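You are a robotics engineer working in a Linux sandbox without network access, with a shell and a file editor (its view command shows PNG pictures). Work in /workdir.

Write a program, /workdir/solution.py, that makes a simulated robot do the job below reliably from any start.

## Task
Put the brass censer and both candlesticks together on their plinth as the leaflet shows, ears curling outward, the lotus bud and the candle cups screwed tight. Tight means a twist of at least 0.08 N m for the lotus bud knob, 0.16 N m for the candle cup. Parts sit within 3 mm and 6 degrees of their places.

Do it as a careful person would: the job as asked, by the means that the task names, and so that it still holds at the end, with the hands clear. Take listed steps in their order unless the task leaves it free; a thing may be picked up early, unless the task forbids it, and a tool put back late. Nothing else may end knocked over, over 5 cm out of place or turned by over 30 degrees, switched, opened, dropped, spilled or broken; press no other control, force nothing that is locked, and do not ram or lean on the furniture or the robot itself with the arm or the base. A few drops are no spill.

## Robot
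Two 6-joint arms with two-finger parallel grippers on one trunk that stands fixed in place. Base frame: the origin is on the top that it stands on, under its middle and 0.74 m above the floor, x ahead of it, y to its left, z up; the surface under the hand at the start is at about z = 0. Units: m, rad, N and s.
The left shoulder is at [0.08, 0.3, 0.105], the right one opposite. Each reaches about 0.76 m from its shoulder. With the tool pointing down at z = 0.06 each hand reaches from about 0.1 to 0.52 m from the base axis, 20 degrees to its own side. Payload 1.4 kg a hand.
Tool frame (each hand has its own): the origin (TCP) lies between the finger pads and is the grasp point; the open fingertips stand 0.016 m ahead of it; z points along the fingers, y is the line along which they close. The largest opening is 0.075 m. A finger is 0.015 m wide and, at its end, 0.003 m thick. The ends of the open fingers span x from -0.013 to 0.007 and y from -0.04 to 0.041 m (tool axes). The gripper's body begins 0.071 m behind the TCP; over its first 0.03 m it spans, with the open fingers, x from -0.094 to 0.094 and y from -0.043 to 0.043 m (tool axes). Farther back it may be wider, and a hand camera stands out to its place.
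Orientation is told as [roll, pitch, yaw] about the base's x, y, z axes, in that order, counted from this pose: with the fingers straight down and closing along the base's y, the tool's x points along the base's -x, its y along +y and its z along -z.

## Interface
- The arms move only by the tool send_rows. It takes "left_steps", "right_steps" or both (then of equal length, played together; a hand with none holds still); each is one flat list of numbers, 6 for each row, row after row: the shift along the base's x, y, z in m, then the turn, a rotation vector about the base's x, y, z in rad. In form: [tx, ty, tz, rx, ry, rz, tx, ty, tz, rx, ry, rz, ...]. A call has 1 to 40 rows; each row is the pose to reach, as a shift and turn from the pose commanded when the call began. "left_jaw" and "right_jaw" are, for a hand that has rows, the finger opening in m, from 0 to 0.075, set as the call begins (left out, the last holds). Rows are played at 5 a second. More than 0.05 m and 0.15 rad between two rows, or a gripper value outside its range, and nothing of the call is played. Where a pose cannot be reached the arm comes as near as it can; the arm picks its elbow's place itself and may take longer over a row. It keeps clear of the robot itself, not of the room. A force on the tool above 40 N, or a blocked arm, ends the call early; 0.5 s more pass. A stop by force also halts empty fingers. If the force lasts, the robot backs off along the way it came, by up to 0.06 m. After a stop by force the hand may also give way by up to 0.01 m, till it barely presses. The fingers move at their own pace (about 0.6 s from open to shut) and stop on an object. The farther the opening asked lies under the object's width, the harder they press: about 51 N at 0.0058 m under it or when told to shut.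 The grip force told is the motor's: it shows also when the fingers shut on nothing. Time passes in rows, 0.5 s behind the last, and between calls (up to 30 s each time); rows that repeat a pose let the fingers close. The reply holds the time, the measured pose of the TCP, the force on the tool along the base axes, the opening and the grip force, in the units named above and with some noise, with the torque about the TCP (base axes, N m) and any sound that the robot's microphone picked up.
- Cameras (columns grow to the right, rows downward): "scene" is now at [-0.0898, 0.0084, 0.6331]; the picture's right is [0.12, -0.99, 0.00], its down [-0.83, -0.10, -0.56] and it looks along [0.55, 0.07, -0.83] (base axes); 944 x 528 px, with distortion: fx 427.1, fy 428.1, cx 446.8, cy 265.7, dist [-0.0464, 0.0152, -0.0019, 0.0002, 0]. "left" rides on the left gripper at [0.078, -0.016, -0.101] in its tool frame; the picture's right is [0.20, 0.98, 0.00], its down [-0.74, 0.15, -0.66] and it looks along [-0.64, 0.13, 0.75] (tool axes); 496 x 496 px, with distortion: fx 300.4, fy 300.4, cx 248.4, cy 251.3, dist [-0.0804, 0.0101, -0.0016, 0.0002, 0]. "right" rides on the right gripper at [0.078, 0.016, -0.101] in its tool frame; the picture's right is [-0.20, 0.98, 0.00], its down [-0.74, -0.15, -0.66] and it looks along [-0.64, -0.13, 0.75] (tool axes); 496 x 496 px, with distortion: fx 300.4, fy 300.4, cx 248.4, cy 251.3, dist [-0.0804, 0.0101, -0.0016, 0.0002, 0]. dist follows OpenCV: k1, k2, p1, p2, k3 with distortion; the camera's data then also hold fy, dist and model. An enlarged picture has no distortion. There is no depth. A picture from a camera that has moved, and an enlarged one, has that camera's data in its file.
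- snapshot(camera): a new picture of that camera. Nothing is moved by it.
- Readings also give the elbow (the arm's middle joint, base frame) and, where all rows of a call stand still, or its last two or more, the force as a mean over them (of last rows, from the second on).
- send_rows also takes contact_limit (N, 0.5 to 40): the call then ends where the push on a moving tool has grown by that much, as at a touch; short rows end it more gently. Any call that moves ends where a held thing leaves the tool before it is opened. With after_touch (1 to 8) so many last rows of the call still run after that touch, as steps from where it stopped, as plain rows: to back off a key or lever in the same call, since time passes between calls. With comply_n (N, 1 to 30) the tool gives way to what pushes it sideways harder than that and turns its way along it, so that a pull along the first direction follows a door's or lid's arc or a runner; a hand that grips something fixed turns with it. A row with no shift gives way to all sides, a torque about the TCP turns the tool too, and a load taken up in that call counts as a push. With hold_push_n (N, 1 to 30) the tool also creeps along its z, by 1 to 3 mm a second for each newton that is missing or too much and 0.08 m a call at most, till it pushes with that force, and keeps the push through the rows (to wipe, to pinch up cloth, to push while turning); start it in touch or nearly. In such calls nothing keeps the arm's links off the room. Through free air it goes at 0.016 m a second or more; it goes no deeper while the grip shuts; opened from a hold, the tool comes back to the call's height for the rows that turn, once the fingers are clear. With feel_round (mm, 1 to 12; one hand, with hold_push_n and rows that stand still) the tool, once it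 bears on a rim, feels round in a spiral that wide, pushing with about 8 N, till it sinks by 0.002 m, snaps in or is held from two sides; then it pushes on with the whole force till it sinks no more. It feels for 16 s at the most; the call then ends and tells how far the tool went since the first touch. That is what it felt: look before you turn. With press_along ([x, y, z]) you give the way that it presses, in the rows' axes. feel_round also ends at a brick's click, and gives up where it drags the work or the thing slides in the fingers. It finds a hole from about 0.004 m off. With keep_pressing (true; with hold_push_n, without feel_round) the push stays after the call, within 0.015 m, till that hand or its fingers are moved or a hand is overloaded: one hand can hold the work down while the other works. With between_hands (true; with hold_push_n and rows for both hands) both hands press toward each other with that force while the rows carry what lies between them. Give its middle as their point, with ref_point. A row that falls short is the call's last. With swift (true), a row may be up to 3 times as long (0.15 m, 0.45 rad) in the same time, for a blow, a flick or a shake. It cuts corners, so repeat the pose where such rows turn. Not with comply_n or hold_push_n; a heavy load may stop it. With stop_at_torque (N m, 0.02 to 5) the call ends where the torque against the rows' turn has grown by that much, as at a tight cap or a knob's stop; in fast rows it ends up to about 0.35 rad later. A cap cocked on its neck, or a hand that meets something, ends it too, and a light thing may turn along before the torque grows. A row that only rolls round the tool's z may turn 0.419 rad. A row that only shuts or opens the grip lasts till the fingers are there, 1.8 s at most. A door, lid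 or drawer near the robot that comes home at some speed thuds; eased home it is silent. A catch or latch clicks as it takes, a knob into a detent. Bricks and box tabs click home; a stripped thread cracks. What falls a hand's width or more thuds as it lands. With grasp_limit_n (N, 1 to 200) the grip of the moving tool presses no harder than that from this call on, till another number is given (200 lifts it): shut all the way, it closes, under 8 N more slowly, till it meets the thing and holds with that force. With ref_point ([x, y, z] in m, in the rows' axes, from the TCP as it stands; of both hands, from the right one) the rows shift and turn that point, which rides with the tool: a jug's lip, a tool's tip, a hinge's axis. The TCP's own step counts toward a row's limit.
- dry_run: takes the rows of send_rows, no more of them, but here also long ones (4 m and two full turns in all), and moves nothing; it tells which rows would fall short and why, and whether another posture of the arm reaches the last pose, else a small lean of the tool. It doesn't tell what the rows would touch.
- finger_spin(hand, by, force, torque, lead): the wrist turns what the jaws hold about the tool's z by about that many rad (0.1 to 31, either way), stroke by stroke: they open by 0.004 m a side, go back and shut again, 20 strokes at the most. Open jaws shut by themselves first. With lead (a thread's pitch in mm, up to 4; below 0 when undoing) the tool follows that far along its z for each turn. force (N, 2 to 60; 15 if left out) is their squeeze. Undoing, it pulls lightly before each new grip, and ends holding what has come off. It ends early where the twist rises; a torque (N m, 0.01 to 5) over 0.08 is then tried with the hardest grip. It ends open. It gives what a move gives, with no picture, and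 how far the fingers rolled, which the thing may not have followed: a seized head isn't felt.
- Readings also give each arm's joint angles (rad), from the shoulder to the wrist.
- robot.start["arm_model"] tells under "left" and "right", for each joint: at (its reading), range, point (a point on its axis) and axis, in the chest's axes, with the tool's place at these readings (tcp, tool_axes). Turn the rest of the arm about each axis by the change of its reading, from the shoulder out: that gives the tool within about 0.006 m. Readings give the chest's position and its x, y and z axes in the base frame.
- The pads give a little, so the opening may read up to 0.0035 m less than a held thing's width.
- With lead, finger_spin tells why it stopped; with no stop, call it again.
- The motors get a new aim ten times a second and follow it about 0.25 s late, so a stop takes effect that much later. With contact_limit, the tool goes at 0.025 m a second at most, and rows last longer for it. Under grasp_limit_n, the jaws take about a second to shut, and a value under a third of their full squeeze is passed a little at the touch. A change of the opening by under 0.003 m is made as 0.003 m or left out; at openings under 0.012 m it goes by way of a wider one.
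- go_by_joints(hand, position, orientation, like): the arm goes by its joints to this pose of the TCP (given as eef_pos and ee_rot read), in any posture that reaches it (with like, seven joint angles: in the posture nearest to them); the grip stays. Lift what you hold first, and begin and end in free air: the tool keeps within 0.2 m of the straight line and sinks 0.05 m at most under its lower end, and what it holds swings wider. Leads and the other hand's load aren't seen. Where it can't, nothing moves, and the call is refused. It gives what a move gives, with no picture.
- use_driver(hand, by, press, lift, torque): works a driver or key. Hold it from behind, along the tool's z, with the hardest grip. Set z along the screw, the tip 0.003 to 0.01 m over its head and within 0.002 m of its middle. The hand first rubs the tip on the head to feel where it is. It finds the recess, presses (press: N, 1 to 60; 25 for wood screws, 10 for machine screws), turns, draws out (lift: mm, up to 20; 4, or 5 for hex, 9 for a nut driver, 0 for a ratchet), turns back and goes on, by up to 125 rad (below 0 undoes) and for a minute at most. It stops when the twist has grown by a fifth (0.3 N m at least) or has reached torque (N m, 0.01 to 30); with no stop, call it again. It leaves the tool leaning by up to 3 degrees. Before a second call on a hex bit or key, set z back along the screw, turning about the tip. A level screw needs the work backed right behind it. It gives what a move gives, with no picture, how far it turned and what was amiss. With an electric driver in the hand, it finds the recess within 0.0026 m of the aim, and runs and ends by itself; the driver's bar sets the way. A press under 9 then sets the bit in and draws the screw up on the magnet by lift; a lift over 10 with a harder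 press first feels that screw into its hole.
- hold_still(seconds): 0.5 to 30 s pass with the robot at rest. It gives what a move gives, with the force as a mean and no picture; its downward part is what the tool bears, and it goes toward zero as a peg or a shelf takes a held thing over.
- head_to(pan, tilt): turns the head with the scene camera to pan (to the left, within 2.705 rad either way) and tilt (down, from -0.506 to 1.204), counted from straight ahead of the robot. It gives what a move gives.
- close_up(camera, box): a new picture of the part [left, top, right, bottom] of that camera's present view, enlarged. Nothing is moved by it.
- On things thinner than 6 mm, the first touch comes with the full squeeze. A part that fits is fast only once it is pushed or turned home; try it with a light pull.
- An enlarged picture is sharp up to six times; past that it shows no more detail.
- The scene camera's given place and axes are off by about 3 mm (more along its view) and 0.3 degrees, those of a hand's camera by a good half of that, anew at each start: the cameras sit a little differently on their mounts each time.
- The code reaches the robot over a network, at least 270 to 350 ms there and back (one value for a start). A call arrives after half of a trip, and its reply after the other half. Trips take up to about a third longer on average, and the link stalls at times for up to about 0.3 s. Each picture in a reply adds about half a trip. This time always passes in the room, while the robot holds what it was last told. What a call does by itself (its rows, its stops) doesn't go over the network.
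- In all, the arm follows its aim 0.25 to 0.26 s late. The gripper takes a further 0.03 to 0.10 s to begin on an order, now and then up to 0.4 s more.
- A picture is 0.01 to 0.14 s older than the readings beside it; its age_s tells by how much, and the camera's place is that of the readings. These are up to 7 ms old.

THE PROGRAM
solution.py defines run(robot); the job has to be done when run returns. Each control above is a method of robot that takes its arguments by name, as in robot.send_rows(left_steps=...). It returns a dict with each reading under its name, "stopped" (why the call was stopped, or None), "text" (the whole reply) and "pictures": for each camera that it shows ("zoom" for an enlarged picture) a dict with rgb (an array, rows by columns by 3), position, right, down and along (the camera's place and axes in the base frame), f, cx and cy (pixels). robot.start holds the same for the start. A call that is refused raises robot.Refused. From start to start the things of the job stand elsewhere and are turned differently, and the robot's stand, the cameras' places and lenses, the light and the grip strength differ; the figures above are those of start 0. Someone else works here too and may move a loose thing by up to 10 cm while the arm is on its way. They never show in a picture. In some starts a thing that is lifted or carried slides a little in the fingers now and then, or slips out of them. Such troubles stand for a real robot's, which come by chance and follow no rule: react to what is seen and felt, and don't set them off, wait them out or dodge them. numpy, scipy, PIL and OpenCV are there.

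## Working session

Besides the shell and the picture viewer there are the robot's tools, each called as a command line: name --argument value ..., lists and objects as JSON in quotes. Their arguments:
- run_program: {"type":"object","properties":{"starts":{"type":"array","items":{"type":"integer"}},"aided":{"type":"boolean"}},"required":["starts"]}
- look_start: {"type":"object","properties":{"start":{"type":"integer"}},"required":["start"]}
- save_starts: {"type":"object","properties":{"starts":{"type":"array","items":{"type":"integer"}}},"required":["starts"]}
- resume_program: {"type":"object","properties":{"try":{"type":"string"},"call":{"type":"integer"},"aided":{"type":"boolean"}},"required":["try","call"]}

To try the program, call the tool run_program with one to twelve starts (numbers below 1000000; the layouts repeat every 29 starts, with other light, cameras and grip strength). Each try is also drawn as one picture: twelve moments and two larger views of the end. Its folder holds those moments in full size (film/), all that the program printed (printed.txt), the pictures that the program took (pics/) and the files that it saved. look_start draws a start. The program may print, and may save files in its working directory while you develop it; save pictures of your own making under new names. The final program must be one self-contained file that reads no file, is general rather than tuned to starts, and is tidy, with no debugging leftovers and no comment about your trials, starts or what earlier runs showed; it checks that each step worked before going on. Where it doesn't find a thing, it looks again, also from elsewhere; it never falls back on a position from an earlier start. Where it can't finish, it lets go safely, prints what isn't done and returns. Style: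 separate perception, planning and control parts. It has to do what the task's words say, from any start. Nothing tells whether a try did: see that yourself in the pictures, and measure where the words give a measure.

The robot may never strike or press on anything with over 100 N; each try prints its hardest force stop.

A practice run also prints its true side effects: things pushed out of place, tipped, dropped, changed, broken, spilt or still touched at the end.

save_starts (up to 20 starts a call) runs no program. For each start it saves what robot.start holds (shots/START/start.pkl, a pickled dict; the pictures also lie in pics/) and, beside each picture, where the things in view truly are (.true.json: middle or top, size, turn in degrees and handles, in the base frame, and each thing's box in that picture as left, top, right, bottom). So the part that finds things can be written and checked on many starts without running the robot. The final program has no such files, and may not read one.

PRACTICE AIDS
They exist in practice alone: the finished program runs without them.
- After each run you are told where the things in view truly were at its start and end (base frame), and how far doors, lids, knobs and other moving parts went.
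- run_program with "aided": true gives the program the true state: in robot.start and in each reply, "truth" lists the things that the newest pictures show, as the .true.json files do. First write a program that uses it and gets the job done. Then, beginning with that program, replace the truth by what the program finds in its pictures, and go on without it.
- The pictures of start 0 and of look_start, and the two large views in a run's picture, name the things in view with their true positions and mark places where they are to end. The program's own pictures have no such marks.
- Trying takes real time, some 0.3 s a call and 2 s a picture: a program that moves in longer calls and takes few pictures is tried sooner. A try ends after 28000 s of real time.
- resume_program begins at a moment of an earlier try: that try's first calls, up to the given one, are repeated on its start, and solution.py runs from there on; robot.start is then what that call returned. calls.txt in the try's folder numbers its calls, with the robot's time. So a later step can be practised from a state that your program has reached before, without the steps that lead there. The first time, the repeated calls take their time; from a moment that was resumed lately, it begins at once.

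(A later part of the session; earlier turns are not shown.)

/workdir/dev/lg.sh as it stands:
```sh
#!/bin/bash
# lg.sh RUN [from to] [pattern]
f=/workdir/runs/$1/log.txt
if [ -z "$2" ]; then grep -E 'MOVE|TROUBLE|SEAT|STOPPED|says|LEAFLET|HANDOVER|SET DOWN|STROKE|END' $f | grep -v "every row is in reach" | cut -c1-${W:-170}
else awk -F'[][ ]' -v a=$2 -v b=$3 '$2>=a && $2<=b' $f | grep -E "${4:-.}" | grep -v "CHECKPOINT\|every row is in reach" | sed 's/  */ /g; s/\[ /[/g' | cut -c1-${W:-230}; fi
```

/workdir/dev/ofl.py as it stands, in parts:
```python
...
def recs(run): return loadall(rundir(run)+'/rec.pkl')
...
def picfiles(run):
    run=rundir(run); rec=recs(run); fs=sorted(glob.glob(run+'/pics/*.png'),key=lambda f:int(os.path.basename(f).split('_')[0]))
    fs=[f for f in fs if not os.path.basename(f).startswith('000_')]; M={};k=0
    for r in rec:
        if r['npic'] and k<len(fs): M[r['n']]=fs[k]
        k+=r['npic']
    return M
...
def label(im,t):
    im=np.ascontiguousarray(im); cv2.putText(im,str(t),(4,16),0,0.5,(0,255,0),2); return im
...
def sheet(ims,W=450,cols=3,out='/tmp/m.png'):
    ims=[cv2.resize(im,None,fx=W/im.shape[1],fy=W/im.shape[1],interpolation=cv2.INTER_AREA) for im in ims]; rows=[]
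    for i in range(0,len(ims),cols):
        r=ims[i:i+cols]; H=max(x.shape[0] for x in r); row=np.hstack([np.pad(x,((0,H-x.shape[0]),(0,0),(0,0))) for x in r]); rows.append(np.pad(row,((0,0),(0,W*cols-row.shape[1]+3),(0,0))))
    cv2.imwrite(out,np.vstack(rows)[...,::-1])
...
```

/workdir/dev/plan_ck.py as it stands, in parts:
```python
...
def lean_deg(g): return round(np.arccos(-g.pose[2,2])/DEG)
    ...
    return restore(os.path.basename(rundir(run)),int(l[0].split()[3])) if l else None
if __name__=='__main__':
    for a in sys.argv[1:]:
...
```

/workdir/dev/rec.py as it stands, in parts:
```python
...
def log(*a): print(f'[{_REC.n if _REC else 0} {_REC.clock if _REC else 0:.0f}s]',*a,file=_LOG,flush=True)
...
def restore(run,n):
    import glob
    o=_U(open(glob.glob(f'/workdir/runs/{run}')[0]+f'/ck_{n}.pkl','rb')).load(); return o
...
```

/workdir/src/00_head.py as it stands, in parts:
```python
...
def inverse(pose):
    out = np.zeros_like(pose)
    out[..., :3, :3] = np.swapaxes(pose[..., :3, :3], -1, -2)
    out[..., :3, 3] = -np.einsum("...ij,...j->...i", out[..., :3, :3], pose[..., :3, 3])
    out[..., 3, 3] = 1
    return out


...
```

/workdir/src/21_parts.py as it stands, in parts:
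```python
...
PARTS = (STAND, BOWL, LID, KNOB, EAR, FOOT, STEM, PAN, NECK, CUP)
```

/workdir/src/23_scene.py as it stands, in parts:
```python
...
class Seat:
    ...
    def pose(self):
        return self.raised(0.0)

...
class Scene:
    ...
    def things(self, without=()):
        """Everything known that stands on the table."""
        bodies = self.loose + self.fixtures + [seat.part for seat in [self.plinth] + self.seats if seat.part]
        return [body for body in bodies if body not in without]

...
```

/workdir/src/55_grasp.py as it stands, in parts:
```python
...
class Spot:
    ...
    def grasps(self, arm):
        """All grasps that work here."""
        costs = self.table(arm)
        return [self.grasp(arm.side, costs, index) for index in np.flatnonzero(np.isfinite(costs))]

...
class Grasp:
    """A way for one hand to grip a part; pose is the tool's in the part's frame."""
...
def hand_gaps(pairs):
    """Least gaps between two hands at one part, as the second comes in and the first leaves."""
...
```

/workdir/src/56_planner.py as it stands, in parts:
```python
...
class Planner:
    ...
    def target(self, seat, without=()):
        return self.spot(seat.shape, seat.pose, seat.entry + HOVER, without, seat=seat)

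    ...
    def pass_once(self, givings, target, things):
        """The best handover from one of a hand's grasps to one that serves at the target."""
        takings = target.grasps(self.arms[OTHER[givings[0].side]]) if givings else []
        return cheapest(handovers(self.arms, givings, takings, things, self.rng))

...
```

```bash
cd /workdir && cat src/60_drive.py
```

```text
# =============================================================================
# Control: talking to the robot
# =============================================================================

def line_between(start, end, speed):
    """Poses along a straight way, about speed (m) apart; the last step is a short one."""
    step = difference(end, start)
    count = int(max(norm(step[:3]) / speed, norm(step[3:]) / min(6 * speed, 0.1))) + 1
    shares = np.r_[(np.arange(count) + 0.6) / count, 1.0]
    return np.array([nudge(start, share * step) for share in shares])


def step_sizes(poses):
    """Length and angle of each step in a row of poses."""
    spins = Rotation.from_matrix(poses[1:, :3, :3] @ np.swapaxes(poses[:-1, :3, :3], 1, 2))
    return norm(np.diff(poses[:, :3, 3], axis=0)), spins.magnitude()


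class Driver:
    """Keeps the robot's readings and commands, moves its hands, and takes its pictures.

    A hand's payload is what its motors' aims are set to bear, in kg; a negative one presses down.
    Its trim is added to the aims, and its correction to the calibrated pose; both are learnt on the spot.
    """

    BACKLASH = 0.0026
    FRICTION = np.array([3, 4, 4, 4, 3, 3]) * 1e-3
    FRESH_DOUBT, DRIFT = spread(1.1, 1.1, 1.1, 0.2, 0.2, 0.2), spread(0.4, 0.4, 0.4, 0.06, 0.06, 0.06)

    def __init__(self, robot):
        self.robot = robot
        self.rig = Rig(robot.start)
        self.arms = self.rig.arms
        self.readings = robot.start
        self.q = {side: self.read_angles(side) for side in SIDES}
        self.command = dict(self.q)
        self.lag = dict.fromkeys(SIDES, 0.0)
        self.payload = dict.fromkeys(SIDES, 0.0)
        self.load_point = {side: np.zeros(3) for side in SIDES}
        self.trim, self.trim_doubt, self.correction, self.doubt = {}, {}, {}, {}
        for side in SIDES:
            self.start_afresh(side)
        self.lenses = dict(robot.start["pictures"])

    def start_afresh(self, side):
        self.trim[side], self.trim_doubt[side] = np.zeros(6), 1.0
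        self.correction[side], self.doubt[side] = np.eye(4), self.FRESH_DOUBT

    def adopt(self, views):
        """Corrects the hands' poses by their cameras' fitted ones."""
        for view in views:
            if view.camera != "scene":
                self.correction[view.camera] = view.pose @ inverse(self.rig.camera_pose(view, self.payload[view.camera]))
                self.doubt[view.camera] = view.doubt

    def read_angles(self, side):
        spin = Rotation.from_euler("xyz", self.readings[side + "_ee_rot"]).as_matrix()
        q = self.arms[side].backward(make_pose(spin, self.readings[side + "_eef_pos"]) @ FINGERS_DOWN)
        return np.delete(self.readings[side + "_joint angles"], 2) if np.isnan(q).any() else q

    def frames(self, side):
        """Where the arm's joints and its tool truly are."""
        return self.correction[side] @ self.arms[side].true_frames(self.q[side], self.lag[side], self.payload[side])

    def pose(self, side):
        return self.frames(side)[6]

    def width(self, side):
        return self.readings[side + "_width"]

    def call(self, name, passed=None, **arguments):
        try:
            reply = getattr(self.robot, name)(**arguments)
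        except self.robot.Refused as refusal:
            raise Trouble(f"the robot refused {name}: {refusal}") from refusal
        if "left_eef_pos" in reply:
            self.readings = reply
            for side in SIDES:
                self.note_angles(side, self.read_angles(side), (passed or {}).get(side, []))
        return reply

    def note_angles(self, side, q, passed=()):
        """Keeps new motor angles, and follows the first joint through its backlash."""
        turns = [angle for angle in passed if abs(angle - q[0]) > 0.02]
        for step in np.diff([self.q[side][0], *turns, q[0]]):
            self.lag[side] = float(np.clip(self.lag[side] - step / self.BACKLASH, -1, 1))
        self.q[side] = q

    def play(self, side, path, jaw=None, **options):
        """Plays rows of motor aims. Returns why they were stopped, if they were."""
        arm, corners = self.arms[side], np.r_[[self.command[side]], path]
        lengths, angles = step_sizes(arm.forward(corners))
        counts = np.maximum(lengths / 0.044, angles / 0.138).astype(int) + 1
        path = np.concatenate([np.linspace(a, b, n + 1)[1:] for a, b, n in zip(corners, corners[1:], counts)])
        if jaw is not None:
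            options[side + "_jaw"] = float(jaw)
        for rows in np.array_split(path, range(40, len(path), 40)):
            origin = arm.forward(self.command[side])
            options[side + "_steps"] = np.ravel([difference(pose, origin) for pose in arm.forward(rows)]).tolist()
            reply = self.call("send_rows", {side: rows[:, 0]}, **options)
            self.command[side] = rows[-1]
            stopped = reply["stopped"] or ("out of reach" if "out of reach" in reply["text"] else None)
            if stopped:
                self.relax(side)
                return stopped
        return None

    def relax(self, side):
        """Sets the robot's command, and the one kept here, to where the arm is."""
        self.payload[side], self.trim[side] = max(self.payload[side], 0.0), np.zeros(6)
        limits = JOINT_RANGE + [0.01, -0.01]
        self.command[side] = np.clip(self.q[side] + self.bearing(side, self.q[side]), *limits.T)
        pose = self.arms[side].forward(self.command[side])
        angles = Rotation.from_matrix((pose @ FINGERS_DOWN)[:3, :3]).as_euler("xyz")
        with contextlib.suppress(Trouble):
            self.call("go_by_joints", hand=side, position=pose[:3, 3].tolist(), orientation=angles.tolist(),
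                      like=np.insert(self.command[side], 2, 0).tolist())

    def bearing(self, side, q, payload=None):
        """The lead of the motors' aims that bears a payload."""
        payload = self.payload[side] if payload is None else payload
        return self.arms[side].lead(q, self.load_point[side], np.multiply.outer(payload, GRAVITY * UP))

    def swing(self, side, waypoints, speed=0.035, jaw=None):
        """Takes the arm along a polyline of joint angles, easing in and out."""
        corners = np.r_[[self.q[side]], np.reshape(waypoints, (-1, 6))]
        dense = np.concatenate([np.linspace(a, b, 12, endpoint=False) for a, b in zip(corners, corners[1:])]
                               + [corners[-1:]])
        lengths, angles = step_sizes(self.arms[side].forward(dense))
        cost = np.r_[0, np.cumsum(np.maximum(lengths / speed, angles / 0.125) + 1e-9)]
        ramp = 0.35 * np.arange(1.0, np.ceil(cost[-1]) + 3)
        pace = np.minimum(1, np.minimum(ramp, ramp[::-1]))
        q = np.array([np.interp(np.cumsum(pace) / pace.sum() * cost[-1], cost, column) for column in dense.T]).T
        self.start_afresh(side)
        return self.play(side, q + self.bearing(side, q), jaw)

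    def trace(self, side, poses, payloads=None, learn=False, **options):
        """Takes the tool through true poses, making up for load, friction and backlash.

        With learn, the miss at the end goes into a running mean that trims later moves.
        """
        arm = self.arms[side]
        payloads = np.broadcast_to(self.payload[side] if payloads is None else payloads, len(poses))
        last, *q = arm.solve(inverse(self.correction[side]) @ np.r_[[self.pose(side)], poses], 0.0,
                             np.r_[self.payload[side], payloads])
        if (arm.margin(np.array(q)) < -0.03).any():
            raise Trouble(f"the {side} arm cannot follow its way")
        senses = [np.zeros(6)]
        for angles in q:
            moved = np.clip(np.nan_to_num(angles - last) / 0.002, -1, 1)
            senses.append(np.clip(senses[-1] + 2 * moved * (abs(moved) > 0.4), -1, 1))
            last = np.where(abs(moved) <= 0.4, last, angles)
        senses, q = np.array(senses[1:]), np.array(q)
        q[:, 0] += arm.errors[48] * (senses[:, 0] - self.lag[side] * (1 - abs(senses[:, 0])))
        self.trim_doubt[side] += 0.06 + 5 * abs(payloads[-1] - self.payload[side])
        self.payload[side] = float(payloads[-1])
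        self.doubt[side] = self.doubt[side] + self.DRIFT * min(1, 0.3 + 30 * norm(poses[-1, :3, 3] - self.pose(side)[:3, 3]))
        stopped = self.play(side, q + self.bearing(side, q, payloads) + self.trim[side] + senses * self.FRICTION,
                            **options)
        if learn and not stopped:
            self.trim_doubt[side] /= 1 + self.trim_doubt[side]
            self.trim[side] = self.trim[side] + self.trim_doubt[side] * (q[-1] - self.q[side])
        return stopped

    def glide(self, side, pose, speed=0.012, learn=True, payload=None, late=False, **options):
        """Takes the tool straight to a true pose, by speed (m) a row at most.

        A new payload is taken up in the first rows, or with late in the last ones.
        """
        poses, old = line_between(self.pose(side), pose, speed), self.payload[side]
        ramp = (len(poses) - 2, len(poses)) if late else (0, min(3, len(poses)))
        payloads = np.interp(np.arange(len(poses)) + 1, ramp, (old, old if payload is None else payload))
        return self.trace(side, poses, payloads, learn, **options)

    def can_reach(self, side, poses):
        """Whether the robot itself finds that it can take the tool through true poses."""
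        arm = self.arms[side]
        q = arm.solve(np.array(poses))
        if (arm.margin(q) < 0).any():
            return False
        rows = [difference(pose, arm.forward(self.command[side])) for pose in arm.forward(q + self.bearing(side, q))]
        return "fall short" not in self.call("dry_run", **{side + "_steps": np.ravel(rows).tolist()})["text"]

    def set_jaw(self, side, width):
        return self.play(side, np.tile(self.command[side], (4, 1)), width)

    def turn_head(self, pan, tilt):
        self.call("head_to", pan=float(pan), tilt=float(tilt))
        return self.snapshot("scene")

    def snapshot(self, camera):
        self.lenses[camera] = self.call("snapshot", camera=camera)["pictures"][camera]
        return self.view_of(self.lenses[camera], camera)

    def view_of(self, picture, camera):
        view = self.rig.view(picture, camera, self.lag.get(camera, 0.0), self.payload.get(camera, 0.0))
        if camera != "scene":
            self.note_angles(camera, view.q)
            view.pose, view.doubt = self.correction[camera] @ view.pose, self.doubt[camera]
        return view

    def wide_view(self, camera):
        """The camera's lens at its present pose, to work out what it would show."""
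        view = self.rig.view(self.lenses[camera], camera)
        if camera != "scene":
            view.pose = self.pose(camera) @ self.rig.mounts[camera]
        return view

    def close_up(self, camera, points, border=0.012):
        """An enlarged picture of points with a border (m) around them; None if they are out of view."""
        wide = self.wide_view(camera)
        pixels = wide.pixels(points)
        pixels = pixels[wide.inside(pixels, -40)]
        if not len(pixels):
            return None
        pad = border * wide.scale_at(np.mean(points, 0))
        low, high = pixels.min(0) - pad, pixels.max(0) + pad
        half = np.minimum(np.maximum((high - low) / 2, wide.size.min() / 12), wide.size / 2)
        middle = np.clip((low + high) / 2, half, wide.size - half)
        box = np.round(np.r_[middle - half, middle + half]).astype(int).tolist()
        return self.view_of(self.call("close_up", camera=camera, box=box)["pictures"]["zoom"], camera)


class Mover:
    """Takes the arms through free air."""

    def __init__(self, driver, scene, rng):
        self.driver, self.scene, self.rng = driver, scene, rng

    def grip(self, side):
        return self.scene.grip if self.scene.grip and self.scene.grip.side == side else None

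    def bodies(self, side):
        """An arm as it stands, with the part in its hand."""
        frames, grip = self.driver.frames(side), self.grip(side)
        if grip:
            grip.part.pose = frames[6] @ grip.pose
        return robot_bodies(side, frames, self.driver.width(side)) + ([grip.part] if grip else [])

    def obstacles(self, side):
        return self.scene.things() + self.bodies(OTHER[side])

    def gaps(self, side, q):
        return clearance(self.driver.arms[side], q, self.driver.width(side), self.obstacles(side), self.grip(side))

    def backed_off(self, side, tool):
        """A pose back along the fingers from a tool pose, as far as the joints and the things around allow."""
        arm, shares = self.driver.arms[side], np.array([1, 0.75, 0.5, 0.25, 0])
        ways = tool @ np.array([shift(z=-share * BACK_OFF) for share in shares])
        q = arm.solve(ways)
        roomy = (arm.margin(q) > JOINT_MARGIN) & (self.gaps(side, np.nan_to_num(q)) > 0)
        return ways[np.argmax(4 * (arm.margin(q) > 0) + 2 * (shares >= 0.5) + roomy)]

    def route(self, side, goal, jaw=0.0):
        """Postures, close together, along a clear way to a goal."""
        start = self.driver.q[side]
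        if np.isnan(goal).any():
            raise Trouble(f"the {side} arm does not reach there")
        corners = Router(self.driver.arms[side], start, goal, max(jaw, self.driver.width(side)), self.obstacles(side),
                         self.grip(side), self.scene.floor()).route(self.rng)
        if corners is None:
            self.back_out(side)
            raise Trouble(f"the {side} arm has no clear way")
        return np.concatenate([np.linspace(a, b, 11)[1:] for a, b in zip([start, *corners], corners)])

    def follow(self, side, route, jaw=None):
        grip = self.grip(side)
        self.check(side, self.driver.swing(side, route, 0.028 if grip else 0.038, jaw))

    def check(self, side, stopped=None):
        """Raises Trouble if the part has left the hand, or the move was stopped."""
        grip = self.grip(side)
        if grip and (self.driver.width(side) < 0.35 * grip.hold.width or "left the tool" in str(stopped)):
            self.scene.forget(grip.part)
            self.driver.payload[side] = 0.0
            raise Trouble(f"the {grip.part.shape.name} slipped out of the fingers")
        if stopped:
            raise Trouble(f"the {side} arm was stopped: {stopped}")

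    def back_out(self, side):
        """Frees an arm that stands too close to something, by a short way up and back."""
        q = self.driver.q[side][None]
        postures = waypoints_near(self.driver.arms[side], q, 60, self.rng)
        if self.gaps(side, q)[0] < LEAST_GAP / 2 and len(postures):
            gaps = sum(share * self.gaps(side, q + share * (postures - q)) for share in (0.25, 0.5, 1))
            self.follow(side, postures[gaps.argmax()])

    def travel(self, side, goal, jaw=None):
        if abs(self.driver.q[side] - goal).max() > 0.03:
            self.follow(side, self.route(side, goal, jaw or 0.0), jaw)

    def rise(self, side):
        """Takes a hand up above all parts by a short way."""
        arm, q = self.driver.arms[side], self.driver.q[side]
        if self.driver.pose(side)[2, 3] > 0.21:
            return
        postures = waypoints_between(arm, np.array([q, q]), 200, 0.7, self.rng)
        postures = postures[(arm.forward(postures)[:, 2, 3] > 0.22) & (self.gaps(side, postures) > 0.02)]
        if len(postures):
            self.travel(side, postures[norm((postures - q) * JOINT_WEIGHTS).argmin()])

    def park(self, side):
        if self.scene.missing():
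            self.rise(side)
        self.travel(side, parked(self.driver.arms[side]))
```

```bash
cd /workdir && W=220 dev/lg.sh 025_start33 525 616 | head -50; cat > /tmp/p3.py <<'EOF'
exec(open('/workdir/dev/plan_ck.py').read().rsplit("if __name__",1)[0])
def desc(g): return f"{g.side[0]}h{g.hold and [s for s in PARTS if g.hold in s.holds][0].holds.index(g.hold)}/{lean_deg(g)}/{round(np.degrees(np.arctan2(-g.pose[1,2],-g.pose[0,2])))}/{g.cost:.1f}"
if __name__=='__main__':
  for n in (552,561,564):
    job=restore('025_start11',n); sc,pl=job.scene,job.planner; g=sc.grip
    G=Grasp(g.side,g.hold,inverse(g.pose)); t=pl.target(job.move.seat)
    print(n,desc(G),job.move.tries,[desc(x) for a in job.driver.arms.values() for x in t.grasps(a)])
    T=t.grasps(job.driver.arms['right']); print(hand_gaps([(G,x) for x in T]).round(4))
    for k in range(3):
        h=pl.pass_once([G],t,sc.things()); print('  ',h and (desc(h.taking),h.cost))
EOF
python3 /tmp/p3.py
```

```text
[527 926s] inspect r ear [-0.2 -0.8 0.2 1.7 0. 0.6] 0.80 136:0.82,44:0.83,101:0.76 ERR[-0.8 -1.5 -1.5] | stack [-0.1 0.2 -0. -0. 0. 0.1] 0.73 133:0.77,162:0.67,72:0.79 cam[-0.2 -0.2 -0.3] cam[0. -0.1 -0.1]
[527 926s] inspect r ear [-0.8 -1. 0.9 1.8 0.4 -0. ] 0.82 135:0.82,45:0.84,103:0.83 ERR[-1.2 -1.8 -0.9] | stack [-0.2 0. 0. 0. 0. -0. ] 0.74 135:0.78,163:0.68,72:0.80 cam[-0.2 -0.2 -0. ] cam[0. -0. -0.3]
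[527 926s] SEAT censer ear [0.9 0.2 1.7] 1.7
[527 926s] MOVE censer ear [0.246 -0.118 0.005] left 2 38 1.2 (True, array([0.308, 0.219, 0.095]))
[531 943s] scan scene []
[532 943s] scan left [('stem', 0.62, 0.72, 0.09)]
[535 946s] locate r ear [-0.8 -0.8 -0.3 -0.3 -0.2 -0.4] 0.77 158:0.72,159:0.83 ERR[-1.1 -0.1 -1. ] cam[-0.5 0. -0.3]
[538 951s] at grasp [-0. 0.7 -0.2 0.1 0.1 -0.1]
[539 953s] shut 0.0092 51.6
[542 955s] tenon [[1.0, 1.0, 0.0], [1.0, 0.69, 0.3]]
[542 955s] lifted [0.2 -0.7 -1.6 0.4 0.2 -0.2] 0.0088
[544 955s] grip r ear [-2.9 -1.2 0.4 -0.2 0.9 2.5] 0.56 113:0.44,194:0.62 ERR[-0.7 -3.4 20. ] cam[0.6 -0.4 0.3]
[544 955s] grip r ear [-2.7 -0.6 0.9 -0.3 1.1 2.2] 0.53 132:0.33,197:0.66 ERR[-0.5 -2.8 14.5] cam[0.9 0.4 0.5]
[544 955s] grip r ear [-2.7 -1.2 0.2 -0.2 0.5 2.5] 0.56 116:0.44,191:0.63 ERR[-0.9 -3.5 19.9] cam[0.7 0.4 0.4]
[544 955s] grip r ear [-4.2 1.4 -5. 0.9 1.2 1.4] 0.56 139:0.41,186:0.67 ERR[-2.1 -1.6 2.5] cam[-0.3 0.6 -0.2]
[544 955s] grip r ear [-3.4 -1.3 -3.5 -0.4 0.6 2.7] 0.53 111:0.44,197:0.59 ERR[-1.4 -3.3 22.2] cam[0.1 0.4 0.1]
[544 955s] grip r ear [-3.9 1.8 -2.4 -0.1 1.2 1.8] 0.71 139:0.66,192:0.75 ERR[-1.7 -0.5 -0.8] cam[-0.2 1.1 -0.2]
[544 955s] grip r ear [-3.2 -1.7 -1.5 0.2 0.2 2.8] 0.49 94:0.30,184:0.59 cam[0.2 0.2 0.2]
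[544 955s] grip r ear [-3.7 -1.2 -3. 0.9 0.4 2.9] 0.50 86:0.33,179:0.59 cam[-0.3 0. -0.1]
[544 955s] grip r ear [-3.7 -2. -4.2 1.2 0.4 2.7] 0.50 80:0.28,172:0.60 cam[-0.3 -0.4 -0.2]
[544 955s] grip r ear [-3.4 -1.5 -2.3 1.1 0. 3. ] 0.51 67:0.22,166:0.62 cam[-0.1 0. -0. ]
[544 955s] grip r ear [-2. 0.3 -1.9 0.4 0.5 1.2] 0.43 124:0.18,191:0.59 ERR[-1.3 -7.5 16.9] cam[0.2 0.3 0.1]
[544 955s] grip r ear [-2.6 -0.7 -4. 0.1 0.6 1.4] 0.44 148:0.14,196:0.67 ERR[-1.8 -8.2 8.9] cam[-0.2 0.2 -0.2]
[544 955s] grip r ear [-2.4 -1.5 -4.8 -0.9 0.4 1.5] 0.48 146:0.15,184:0.74 ERR[-1.8 -8.3 2.2] cam[-0.1 0.3 -0.1]
[544 955s] grip r ear [-4.5 0. -1.9 1.2 0.8 2.7] 0.43 121:0.19,197:0.58 ERR[-1.4 1.7 18.8] cam[-0. 0.3 0. ]
[544 955s] grip r ear [-4.5 -1.3 -1.5 0.7 0.7 1.6] 0.40 139:0.15,182:0.60 ERR[-1.9 0.8 13.4] cam[0. -0.1 0. ]
[544 955s] grip r ear [-5.6 -3. -4.9 -0.5 1.8 0.9] 0.53 146:0.34,187:0.69 ERR[-2.5 -0.1 4.4] cam[-0.3 -0.4 -0.3]
[544 955s] grip r ear [-0.6 2.9 -2.9 2.3 -0.3 0.4] 0.44 111:0.26,188:0.55 ERR[-1.6 -12.6 16.2] cam[-0.2 -0.1 -0.1]
[544 955s] grip r ear [-0.6 2. -1.4 1.9 -0.3 0.1] 0.44 126:0.25,196:0.57 ERR[-1.6 -13.1 11.8] cam[-0.1 -0.1 -0.1]
[544 955s] grip r ear [-0.8 1. -3.4 1.7 -0.6 1.2] 0.46 140:0.25,207:0.59 ERR[-2. -13.9 3.8] cam[-0.2 -0.2 -0.1]
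[544 955s] grip r ear [-5. -0.7 -4.1 1.1 0.6 2.4] 0.42 125:0.23,175:0.56 ERR[-1.2 6.7 19.4] cam[0.3 0.1 0.3]
[544 955s] grip r ear [-5.2 -0.9 -3.3 0.6 1. 1.8] 0.44 131:0.20,176:0.62 ERR[-1.4 6.8 14.3] cam[0.2 0.1 0.1]
[544 955s] grip r ear [-5.6 -0.9 -0.2 0.8 1.6 1.6] 0.44 136:0.19,180:0.62 ERR[-1.5 6.7 11.4] cam[0.2 0. 0.1]
[544 955s] grip r ear [1.2 1.5 -1.4 0.6 -0.8 0.5] 0.36 89:0.18,182:0.45 ERR[-1.3 -19.6 19.6] cam[0.2 0.1 0.1]
[544 955s] grip r ear [0.6 1. -3.6 0.8 -0.8 1.3] 0.36 118:0.13,201:0.50 ERR[-2. -20.3 11.5] cam[-0. 0.2 -0. ]
[544 955s] grip r ear [0.9 1.8 -1.9 0.9 -0.6 1.3] 0.35 118:0.12,208:0.47 ERR[-1.6 -19.7 7.2] cam[0.2 0.3 0.1]
[544 955s] grip r ear [-6.3 1.5 -0.7 4. -0.1 3.1] 0.39 121:0.17,163:0.55 ERR[-1.3 13.3 25.4] cam[-0. 0.1 0. ]
[544 955s] grip r ear [-6.4 -0.4 -1.1 1.6 0.8 2.6] 0.40 125:0.18,166:0.56 ERR[-1.3 12.5 20.5] cam[0. 0.2 0. ]
[544 955s] grip r ear [-5.3 -0.1 -2.2 1.5 1.8 1.3] 0.27 129:0.17,166:0.35 ERR[-0.6 13. 13.6] cam[0. -0.1 0. ]
[544 955s] HANDOVER 8.5 0 [0.36 -0.027 0.325]
[547 965s] grip r ear [0.2 -0.3 0.1 -0.1 -0.1 0.2] 0.32 123:0.25,213:0.36 cam[-0.1 -0.5 -0.2]
[547 965s] grip r ear [0.1 0.1 -0.1 0.1 -0.2 -0.1] 0.31 116:0.27,259:0.33 cam[-0.1 0.1 -0.1]
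[547 965s] grip r ear [0.1 -0.4 0.2 -0.1 -0.2 -0. ] 0.31 122:0.23,216:0.36 cam[-0.2 -0.1 -0.3]
[547 965s] grip r ear [-0.2 -0.4 0.2 -0.2 -0. -0.2] 0.32 118:0.26,268:0.35 cam[0. -0. 0.]
[547 965s] grip r ear [0. 0.3 0.1 -0.3 -0.1 0. ] 0.35 130:0.24,198:0.42 cam[-0.1 0.1 -0.3]
[547 965s] grip r ear [0.5 0.5 -0. -0.3 -0.3 0.3] 0.38 136:0.28,194:0.45 cam[0.1 0.1 0.2]
[547 965s] grip r ear [0.3 -0.2 -0.3 -0.1 0.5 0.1] 0.29 139:0.25,201:0.31 cam[0.1 -0.1 0.1]
[547 965s] grip r ear [-0.4 -0. -0.5 0.7 0.1 0. ] 0.34 142:0.25,198:0.41 cam[-0. -0.1 0. ]
[547 965s] grip r ear [0.8 1. -0.2 0.3 -0.2 1. ] 0.27 138:0.25,197:0.29 cam[0.1 -0.1 0.1]
[547 965s] grip r ear [-0. 0. 0.4 -0. -0.1 0.6] 0.27 135:0.26,212:0.28 cam[-0.1 -0.2 -0.2]
552 lh0/90/-2/0.0 1 ['rh0/15/0/3.1', 'rh0/23/0/3.1', 'rh5/45/-90/4.0']
[-0.001 -0.001  0.007]
   ('rh5/45/-90/4.0', np.float64(7.525493646318207))
   ('rh5/45/-90/4.0', np.float64(7.525264599157046))
   ('rh5/45/-90/4.0', np.float64(7.67339860563577))
561 lh0/91/-2/0.0 2 ['rh0/15/0/3.1', 'rh0/23/0/3.1', 'rh5/45/-90/4.0']
[-0.001  -0.001   0.0057]
   None
   None
   None
564 lh0/91/-2/0.0 3 ['rh0/15/0/3.1', 'rh0/23/0/3.1', 'rh5/45/-90/4.0']
[-0.001  -0.001   0.0057]
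   None
   None
   None
```

```bash
cd /workdir && cat dev/ofl.py | head -70; ls runs/025_start33/pics | awk -F_ '$1>=540 && $1<=560' | grep png; W=220 dev/lg.sh 025_start33 548 667 | grep -v "grip r ear" | head -50
```

```text
import sys,glob,pickle,time,json,os,functools
sys.path.insert(0,"/workdir/dev")
for f in sorted(glob.glob('/workdir/src/[0-8]*.py')): exec(compile(open(f).read(),f,'exec'))
from off import load
np.set_printoptions(precision=4,suppress=True,linewidth=220)
_REC=None
def log(*a): print('  LOG',*a)
def keep(*a,**k): pass
def log_fit(*a,**k): pass
def checkpoint_(*a): pass
class Recorder: pass
_src=open('/workdir/dev/rec.py').read(); exec(_src[_src.index('import io'):_src.index('_view_of=')])
def loadall(f):
    o=[]
    with open(f,'rb') as h:
        while True:
            try: o.append(pickle.load(h))
            except (EOFError,pickle.UnpicklingError): return o
def rundir(r):
    return r if '/' in r else sorted(glob.glob(f'/workdir/runs/{r}'))[-1]
@functools.cache
def recs(run): return loadall(rundir(run)+'/rec.pkl')
@functools.cache
def picfiles(run):
    run=rundir(run); rec=recs(run); fs=sorted(glob.glob(run+'/pics/*.png'),key=lambda f:int(os.path.basename(f).split('_')[0]))
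    fs=[f for f in fs if not os.path.basename(f).startswith('000_')]; M={};k=0
    for r in rec:
        if r['npic'] and k<len(fs): M[r['n']]=fs[k]
        k+=r['npic']
    return M
@functools.cache
def gains(run):
    return {c:white_balance(View(load(rundir(run)+f'/pics/000_{c}.png'),c)) for c in('scene','left','right')}
def view_at(run,n,camera,pose):
    v=View(load(picfiles(run)[n]),camera,pose); v.rgb=cv2.transform(v.rgb,np.diag(gains(run)[camera])); v.n=n; return v
@functools.cache
def records(run): return loadall(rundir(run)+'/views.pkl')
def kept(run,n):
    k=[k for k in records(run) if k['tag']!='fit' and k['n']==n][0]; v=view_at(run,n,k['camera'],k['pose']); v.info=k; return v
def shapes(): return {s.name:s for s in list(PARTS)+[PLINTH,EAR_POST,POST]}
def fits(run,what=None): return [k for k in records(run) if k['tag']=='fit' and (what is None or k['what'] in what)]
def shape_of(n): return shapes()[n] if isinstance(n,str) else Shape('stack',[Piece(*p) for p in n])
def setup(run,k):
    S=shapes(); V=[view_at(run,*v) for v in k['views']]; B=[Body(shape_of(n),p,c) for n,p,c in k['prior']]
    for b,h in zip(B,k.get('hands',[])): b.hand=h
    O=[Body(S[n],p) for n,p in k['others'] if n in S]
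    for s in SIDES: O+=robot_bodies(s,k['frames'][s],k['widths'][s])
    return B,V,O
def replay(run,k):
    B,V,O=setup(run,k)
    for v,d in zip(V,k.get('doubts',[])): v.doubt=d
    V=fit_bodies(B,V,O,k['reach']); return B,V,O,fit_bodies.found
def upright(v,im=None):
    im=v.rgb if im is None else im
    return im if v.camera=='scene' else im[::-1,::-1]
def label(im,t):
    im=np.ascontiguousarray(im); cv2.putText(im,str(t),(4,16),0,0.5,(0,255,0),2); return im
def overlay(v,bodies,found=None,vi=0,crop=False,size=400,gam=0.75):
    P=np.concatenate([v.pixels(b.box) for b in bodies]); lo=np.clip(P.min(0)-8,0,v.size); hi=np.clip(P.max(0)+8,0,v.size)
    if not crop: lo,hi=np.zeros(2),v.size
    s=size/max((hi-lo).max(),10); im=cv2.warpAffine(v.rgb,np.array([[s,0,-lo[0]*s],[0,s,-lo[1]*s]]),(size,int((hi-lo)[1]*s)),flags=cv2.INTER_CUBIC); im=(255*(im/255.)**gam).astype(np.uint8)
    for bi,b in enumerate(bodies):
        if found is not None:
            if (vi,bi) not in found: continue
            o,t,_=found[vi,bi]
        else: o=Outline(v,b); t=np.ones(len(o))
        for u,k in zip(v.pixels(apply(b.pose,o.points)),t): cv2.circle(im,tuple(int(a) for a in (u-lo)*s*16),14,(0,255,0) if k>0.5 else (255,0,0),-1,cv2.LINE_AA,4)
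    return np.ascontiguousarray(upright(v,im))
def wire(v,bodies,im=None,col=(0,255,0)):
    im=np.ascontiguousarray((255*(v.rgb/255.)**0.7).astype(np.uint8)) if im is None else im
540_zoom.png
541_zoom.png
542_zoom.png
544_scene.png
545_left.png
548_zoom.png
549_zoom.png
550_zoom.png
554_zoom.png
555_zoom.png
556_zoom.png
559_zoom.png
560_zoom.png
[548 968s] send_rows STOPPED stopped in row 1 (left hand): the held thing left the tool; the commanded pose is now the measured one ['stopped in row 1 (left hand): the held thing left the tool; the commanded pose is now 
[549 969s] TROUBLE the right arm was stopped: stopped in row 1 (left hand): the held thing left the tool; the commanded pose is now the measured one
[549 969s] HANDOVER 8.3 0 [0.424 0.025 0.275]
[550 978s] TROUBLE the censer ear slipped out of the fingers
[555 983s] plinth linth [4.9 -0.6 0. 0. -0. -0.5] 0.89 114:0.89,75:0.88,121:0.89 ERR[-1.1 0.4 3.5]
[557 987s] scan scene []
[559 990s] scan scene []
[560 990s] blob scene [0.257 -0.129 0.02 ] 0.012 None
[562 994s] scan scene []
[565 997s] scan scene []
[567 1000s] scan scene []
[568 1000s] blob scene [0.258 -0.129 0.02 ] 0.012 None
[570 1004s] scan scene []
[573 1006s] seat r ear [0.6 -0.7 0.1 -1.1 -0.1 0. ] 0.12 126:0.12 
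[573 1006s] seat r ear [0.5 -0.4 0.1 -0.4 -0.1 0.1] 0.12 144:0.12 
[573 1006s] lookout left 74.3 of 215.9 [0.27 0.62 0.03]
[575 1014s] scan scene []
[576 1014s] scan left [('neck', 1.0, 0.74, 0.18)]
[576 1014s] lookout right 71.2 of 115.9 [0.3 -0.64 0.03]
[580 1028s] scan scene []
[581 1028s] blob scene [0.257 -0.126 0.02 ] 0.011 None
[582 1028s] scan right []
[582 1028s] lookout right 13.3 of 34.4 [0.18 -0.51 0.03]
[586 1041s] scan scene []
[587 1041s] scan right [('stem', 0.8, 0.72, 0.2), (' pan', 0.54, 0.72, 0.23), ('neck', 1.0, 0.61, 0.27), (' cup', 1.0, 0.69, 0.21), ('foot', 0.86, 0.7, 0.25)]
[587 1041s] lookout left 7.8 of 16.8 [0.42 0.51 0.03]
[592 1057s] scan scene []
[593 1057s] scan left [(' pan', 0.75, 0.2, 0.21)]
[593 1057s] lookout right 2.5 of 10.1 [0.17 -0.33 0.03]
[598 1071s] scan scene []
[599 1071s] scan right []
[600 1071s] blob right [0.295 -0.149 0.02 ] 0.022 None
[601 1071s] blob right [0.251 -0.144 0.02 ] 0.022 None
[601 1071s] lookout right 18.0 of 25.6 [0.29 -0.14 0.03]
[605 1082s] scan scene [(' bud', 0.59, 0.75, 0.21)]
[606 1082s] scan right [(' pan', 1.0, 0.58, 0.15)]
[606 1082s] lookout right 3.1 of 7.0 [0.29 -0.12 0.03]
[609 1091s] scan scene [(' bud', 0.59, 0.73, 0.23)]
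[610 1091s] scan right [('tand', 0.35, 0.68, 0.28)]
[611 1091s] blob right [0.149 -0.38 0.02 ] 0.046 None
[611 1091s] lookout right 9.1 of 12.9 [0.16 -0.38 0.03]
[614 1098s] scan scene []
[615 1098s] scan right []
[616 1098s] blob right [0.139 -0.378 0.02 ] 0.046 ('censer ear', array([0.1327, -0.3283, 0.0043]), 0.71, 93)
[616 1098s] TROUBLE no hand can get at the censer ear
[623 1107s] plinth linth [5. -0.8 0. 0. -0. -0.5] 0.89 133:0.89,106:0.89,121:0.89 ERR[-1. 0.2 3.5]
[625 1111s] scan scene []
[627 1113s] scan scene []
[629 1116s] scan scene []
[629 1116s] TROUBLE no hand can get at the censer ear
```

```bash
cd /workdir && sed -n 70,120p dev/ofl.py; cat > /tmp/v1.py <<'EOF'
exec(open('/workdir/dev/ofl.py').read())
def rawpic(run,n):
    f=picfiles(run)[n]; im=cv2.imread(f)[...,::-1]; return label((255*(im/255.)**0.75).astype(np.uint8),n)
if __name__=='__main__':
    run=sys.argv[1]; ns=[int(a) for a in sys.argv[2:]]
    R={r['n']:r for r in recs(run)}
    ims=[]
    for n in ns:
        if n in picfiles(run):
            cam=R[n]['args'].get('camera'); f=picfiles(run)[n]; im=cv2.imread(f)[...,::-1]
            if cam!='scene': im=im[::-1,::-1]
            ims.append(label((255*(im/255.)**0.75).astype(np.uint8),f'{n} {cam}'))
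    sheet(ims,400,min(4,len(ims)))
EOF
python3 /tmp/v1.py 025_start33 533 534 535 540 541 543 544 546 547 616; python3 - <<'EOF'
exec(open('/workdir/dev/ofl.py').read())
for r in recs('025_start33'):
    if 536<=r['n']<=551:
        t=[ (x['name'],x['centre']) for x in r['reply'].get('truth') or [] if 'ear' in x['name']]
        print(r['n'],r['name'],r['reply'].get('clock'),r['reply'].get('left_width'),r['reply'].get('left_gripper_force'),np.round(r['reply'].get('left_eef_pos',0),3),t)
EOF
```

```text
    im=np.ascontiguousarray((255*(v.rgb/255.)**0.7).astype(np.uint8)) if im is None else im
    for b in bodies:
        for o,P in hulls_of(v,b):
            if len(P)>2: cv2.polylines(im,[np.round(P*16).astype(np.int32)],True,col,1,cv2.LINE_AA,4)
    return im
def sheet(ims,W=450,cols=3,out='/tmp/m.png'):
    ims=[cv2.resize(im,None,fx=W/im.shape[1],fy=W/im.shape[1],interpolation=cv2.INTER_AREA) for im in ims]; rows=[]
    for i in range(0,len(ims),cols):
        r=ims[i:i+cols]; H=max(x.shape[0] for x in r); row=np.hstack([np.pad(x,((0,H-x.shape[0]),(0,0),(0,0))) for x in r]); rows.append(np.pad(row,((0,0),(0,W*cols-row.shape[1]+3),(0,0))))
    cv2.imwrite(out,np.vstack(rows)[...,::-1])
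def raw(run,n):
    f=picfiles(run)[n]; im=cv2.imread(f)[...,::-1]; r=[r for r in recs(run) if r['n']==n][0]
    if r['args'].get('camera') in SIDES: im=im[::-1,::-1]
    return im
def show_fit(run,k,size=400,crop=False):
    B,V,O,found=replay(run,k); return [label(overlay(v,B,found,i,crop,size),f"{k['what']} {v.n} "+' '.join(f'{b.support:.2f}' for b in B)) for i,v in enumerate(V)]
536 dry_run None None None 0 [('censer ear', [0.244, -0.133, 0.048]), ('censer ear', [0.309, 0.101, 0.139]), ('ear block', [0.268, -0.126, 0.013])]
537 send_rows 949.4 0.0265 0.0 [ 0.233 -0.138  0.105] [('censer ear', [0.244, -0.133, 0.048]), ('censer ear', [0.309, 0.101, 0.139]), ('ear block', [0.268, -0.126, 0.013])]
538 send_rows 951.1 0.0265 0.0 [ 0.232 -0.145  0.094] [('censer ear', [0.244, -0.133, 0.048]), ('censer ear', [0.309, 0.101, 0.139]), ('ear block', [0.268, -0.126, 0.013])]
539 send_rows 952.9 0.0092 51.6 [ 0.233 -0.146  0.095] [('censer ear', [0.243, -0.133, 0.048]), ('censer ear', [0.309, 0.101, 0.139]), ('ear block', [0.268, -0.126, 0.013])]
540 send_rows 955.0 0.0088 51.7 [ 0.233 -0.145  0.128] [('censer ear', [0.242, -0.132, 0.061]), ('censer ear', [0.309, 0.101, 0.139]), ('ear block', [0.265, -0.125, 0.013])]
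541 close_up None None None 0 [('censer ear', [0.242, -0.132, 0.061]), ('censer ear', [0.309, 0.101, 0.139]), ('ear block', [0.265, -0.125, 0.013])]
542 close_up None None None 0 [('censer ear', [0.242, -0.132, 0.061]), ('censer ear', [0.309, 0.101, 0.139]), ('ear block', [0.265, -0.125, 0.013])]
543 close_up None None None 0 [('censer ear', [0.242, -0.132, 0.061]), ('censer ear', [0.309, 0.101, 0.139]), ('ear block', [0.265, -0.125, 0.013])]
544 close_up None None None 0 [('censer ear', [0.242, -0.132, 0.061]), ('censer ear', [0.309, 0.101, 0.139]), ('ear block', [0.265, -0.125, 0.013])]
545 send_rows 965.2 0.0065 22.3 [ 0.354 -0.026  0.331] [('censer ear', [0.404, -0.073, 0.317]), ('censer ear', [0.309, 0.101, 0.139]), ('ear block', [0.278, -0.133, 0.013])]
546 close_up None None None 0 [('censer ear', [0.401, -0.154, 0.081]), ('censer ear', [0.309, 0.101, 0.139]), ('ear block', [0.278, -0.133, 0.013])]
547 close_up None None None 0 [('censer ear', [0.134, -0.366, 0.029]), ('censer ear', [0.309, 0.101, 0.139]), ('ear block', [0.278, -0.133, 0.013])]
548 send_rows 968.2 0.0 36.3 [ 0.354 -0.026  0.332] [('censer ear', [0.141, -0.373, 0.005]), ('censer ear', [0.309, 0.101, 0.139]), ('ear block', [0.278, -0.133, 0.013])]
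549 go_by_joints 969.2 0.0 35.7 [ 0.353 -0.026  0.332] [('censer ear', [0.141, -0.373, 0.005]), ('censer ear', [0.309, 0.101, 0.139]), ('ear block', [0.278, -0.133, 0.013])]
550 send_rows 977.8 0.0 36.0 [0.42  0.019 0.282] [('censer ear', [0.141, -0.373, 0.005]), ('censer ear', [0.309, 0.101, 0.139])]
551 send_rows 983.4 0.0 36.0 [0.155 0.626 0.263] [('censer ear', [0.141, -0.373, 0.005]), ('censer ear', [0.309, 0.101, 0.139])]
```

View /tmp/m.png

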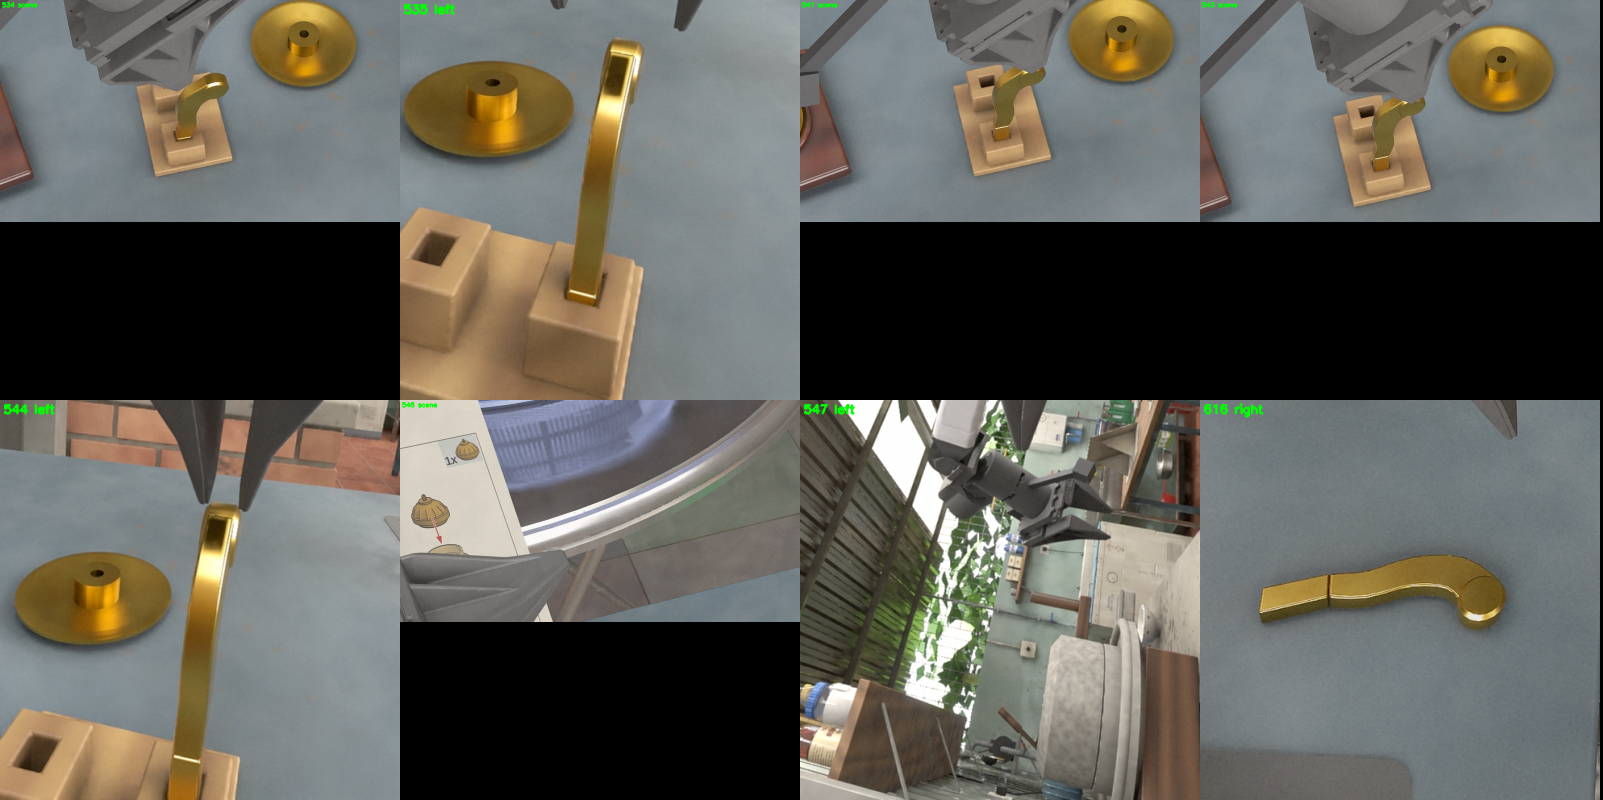

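```bash
cd /workdir && cat > dev/slides.py <<'EOF'
import re,sys,glob,collections
for d in sorted(glob.glob('/workdir/runs/'+sys.argv[1]+'_start*')):
    G=collections.OrderedDict()
    for l in open(d+'/log.txt'):
        m=re.match(r'\[(\d+) \S+\s+grip (.{5}) \[([^\]]*)\] ([\d.]+) (\S*) (ERR\[[^\]]*\])?',l)
        if m: G.setdefault(int(m[1]),[]).append((m[2],float(m[4]),re.sub(r' +',' ',m[6] or '').replace('[ ','[')))
    for n,L in G.items():
        if len(L)>1:
            b=max(L,key=lambda x:x[1]); e=[abs(float(x)) for x in L[0][2][4:-1].split()] if L[0][2] else [99]
            if max(e)>4 or b[1]>L[0][1]+0.05: print(d[-10:],n,L[0][0],len(L),'first',L[0][1],L[0][2],'best',b[1],b[2])
EOF
python3 dev/slides.py 025; grep -n "def grip_guesses" -A32 src/*.py
```

```text
025_start1 644 r ear 33 first 0.6 ERR[0.3 -0.3 0.8] best 0.67 ERR[0.9 -3.1 -7.4]
025_start1 649 r ear 33 first 0.63 ERR[-0.5 0.3 -0.1] best 0.7 ERR[0.3 -2.5 -9.5]
025_start1 659 r ear 33 first 0.55 ERR[3.6 0.7 6.3] best 0.86 ERR[1.9 1.5 -6.8]
025_start1 729 r ear 16 first 0.63 ERR[-0.7 1.4 -0.7] best 0.77 ERR[-0.3 -0. -2.2]
025_start1 757 r ear 24 first 0.62 ERR[1.8 -1.4 -1.5] best 0.7 ERR[2.1 -0.9 -2.4]
25_start11 496 r ear 33 first 0.69 ERR[0. -3.5 -1.2] best 0.77 ERR[-0.5 -6.1 -6.9]
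25_start13 554 r ear 32 first 0.36 ERR[3.6 14.4 23.6] best 0.52 ERR[2.1 6.7 23.7]
25_start13 569 r ear 31 first 0.54 ERR[-3.3 -15.8 -0.2] best 0.61 ERR[-4.3 -17.1 1.9]
25_start13 573 r ear 33 first 0.49 ERR[-1.9 -14.2 8. ] best 0.63 ERR[1.4 -9. 1.4]
25_start13 585 r ear 28 first 0.58 ERR[-3.7 -7.3 6.6] best 0.64 ERR[-3.6 -4.7 5.5]
25_start13 589 r ear 28 first 0.5 ERR[-3.7 -6.8 2. ] best 0.64 ERR[-4.1 -1.2 3.7]
25_start19 679 r lid 5 first 0.66 ERR[-0.9 -0.3 1.9] best 0.73 ERR[-0.3 -0.6 0.5]
025_start2 163  foot 7 first 0.64 ERR[-0. -3.4 0.4] best 0.78 ERR[-1.2 -2.3 2.6]
025_start2 185  foot 33 first 0.67 ERR[-0.4 2.2 -1.2] best 0.74 ERR[-0.6 1.7 -1.9]
025_start2 573 r ear 5 first 0.64 ERR[1.1 -1.1 -1.5] best 0.77 ERR[0.9 -1.2 -1.4]
025_start2 1142 e cup 28 first 0.66  best 0.71 
025_start2 1156 e cup 28 first 0.64  best 0.73 
025_start2 1166 e cup 28 first 0.69  best 0.71 
025_start2 1180 e cup 28 first 0.68  best 0.69 
025_start2 1187 e cup 28 first 0.69  best 0.71 
025_start2 1191 e cup 28 first 0.68  best 0.69 
025_start2 1205 e cup 28 first 0.65  best 0.69 
025_start2 1245 e cup 5 first 0.69  best 0.75 
025_start2 1382 e cup 29 first 0.33 ERR[-0.4 -2.4 -0.3] best 0.5 ERR[0.3 -0.7 -1.6]
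025_start2 1386 e cup 29 first 0.42 ERR[1.2 -8.3 1. ] best 0.52 ERR[2.7 -6.1 -2.4]
025_start2 1392 e cup 22 first 0.46 ERR[-2.2 3. 0.1] best 0.78 ERR[-0.1 0.6 0. ]
025_start2 1455 e cup 5 first 0.64  best 0.73 
25_start27 518 r ear 5 first 0.67 ERR[1.1 -0.1 1.1] best 0.74 ERR[0.8 -0.1 1.2]
25_start33 544 r ear 28 first 0.56 ERR[-0.7 -3.4 20. ] best 0.71 ERR[-1.7 -0.5 -0.8]
25_start33 547 r ear 27 first 0.32  best 0.38 
src/40_find.py:95:def grip_guesses(grip, tool):
src/40_find.py-96-    """A gripped part as it may sit in the hand: as before, and then ever farther slid and swung."""
src/40_find.py-97-    shape, pinch = grip.part.shape, tool @ shift(z=FINGER_END / 2)
src/40_find.py-98-    give = 4.0 if grip.hold.slanted else 1.2
src/40_find.py-99-
src/40_find.py-100-    def guess(pose, doubt, sinking):
src/40_find.py-101-        carry = lever(pinch, pose[:3, 3])
src/40_find.py-102-        body = Body(shape, pose, carry @ doubt @ carry.T + spread(0, 0, sinking, 0, 0, 0))
src/40_find.py-103-        body.hand = grip.side
src/40_find.py-104-        return body
src/40_find.py-105-
src/40_find.py-106-    pose = tool @ grip.pose
src/40_find.py-107-    if grip.anchor is None:
src/40_find.py-108-        yield guess(pose, spread(0.9, 0.5, 0.9, give, 1.5, give), 0.8)
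src/40_find.py-109-    else:
src/40_find.py-110-        yield guess(tool @ grip.anchor, spread(0.5, 0.4, 0.5, 0.8, 1.2, 0.8), 0.6)
src/40_find.py-111-    farthest = min(apply(pose, shape.corners)[:, 2].max() - pinch[2, 3] + 0.012, 0.05)
src/40_find.py-112-    drops = np.arange(0, max(farthest, 0.007), 0.006)
src/40_find.py-113-    ways = [(drop, 1, 0) for drop in sorted(np.r_[drops, np.arange(-0.03, 0, 0.006)], key=lambda drop: abs(drop - 0.004))]
src/40_find.py-114-    ways += [(0, axis, 7 * sign) for axis in (0, 2) for sign in (-1, 1) if give > 2]
src/40_find.py-115-    for drop, axis, swing in ways + [(drop, 1, swing) for swing in (-9, 9, -20, 20, -33, 33) for drop in drops[:3]]:
src/40_find.py-116-        yield guess(shift(z=-drop) @ pinch @ turn(axis, swing * DEG) @ inverse(pinch) @ pose,
src/40_find.py-117-                    spread(2, 0.6, 2, give, 4, give), 2.5)
src/40_find.py-118-
src/40_find.py-119-
src/40_find.py-120-def post_under(ear):
src/40_find.py-121-    """The piece of the ear block that an ear stands in; none if it lies."""
src/40_find.py-122-    upright = ear.shape is EAR and lean_of(ear.pose) < 15 * DEG
src/40_find.py-123-    return [Body(EAR_POST, standing(*ear.pose[:2, 3], 0, yaw_of(ear.pose)))] * int(upright)
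src/40_find.py-124-
src/40_find.py-125-
src/40_find.py-126-def likely_bodies(view, place, radius, guesses, known):
src/40_find.py-127-    """Slides each guess, a (shape, rest), over a blob. Returns the bodies that match best, in order."""
```

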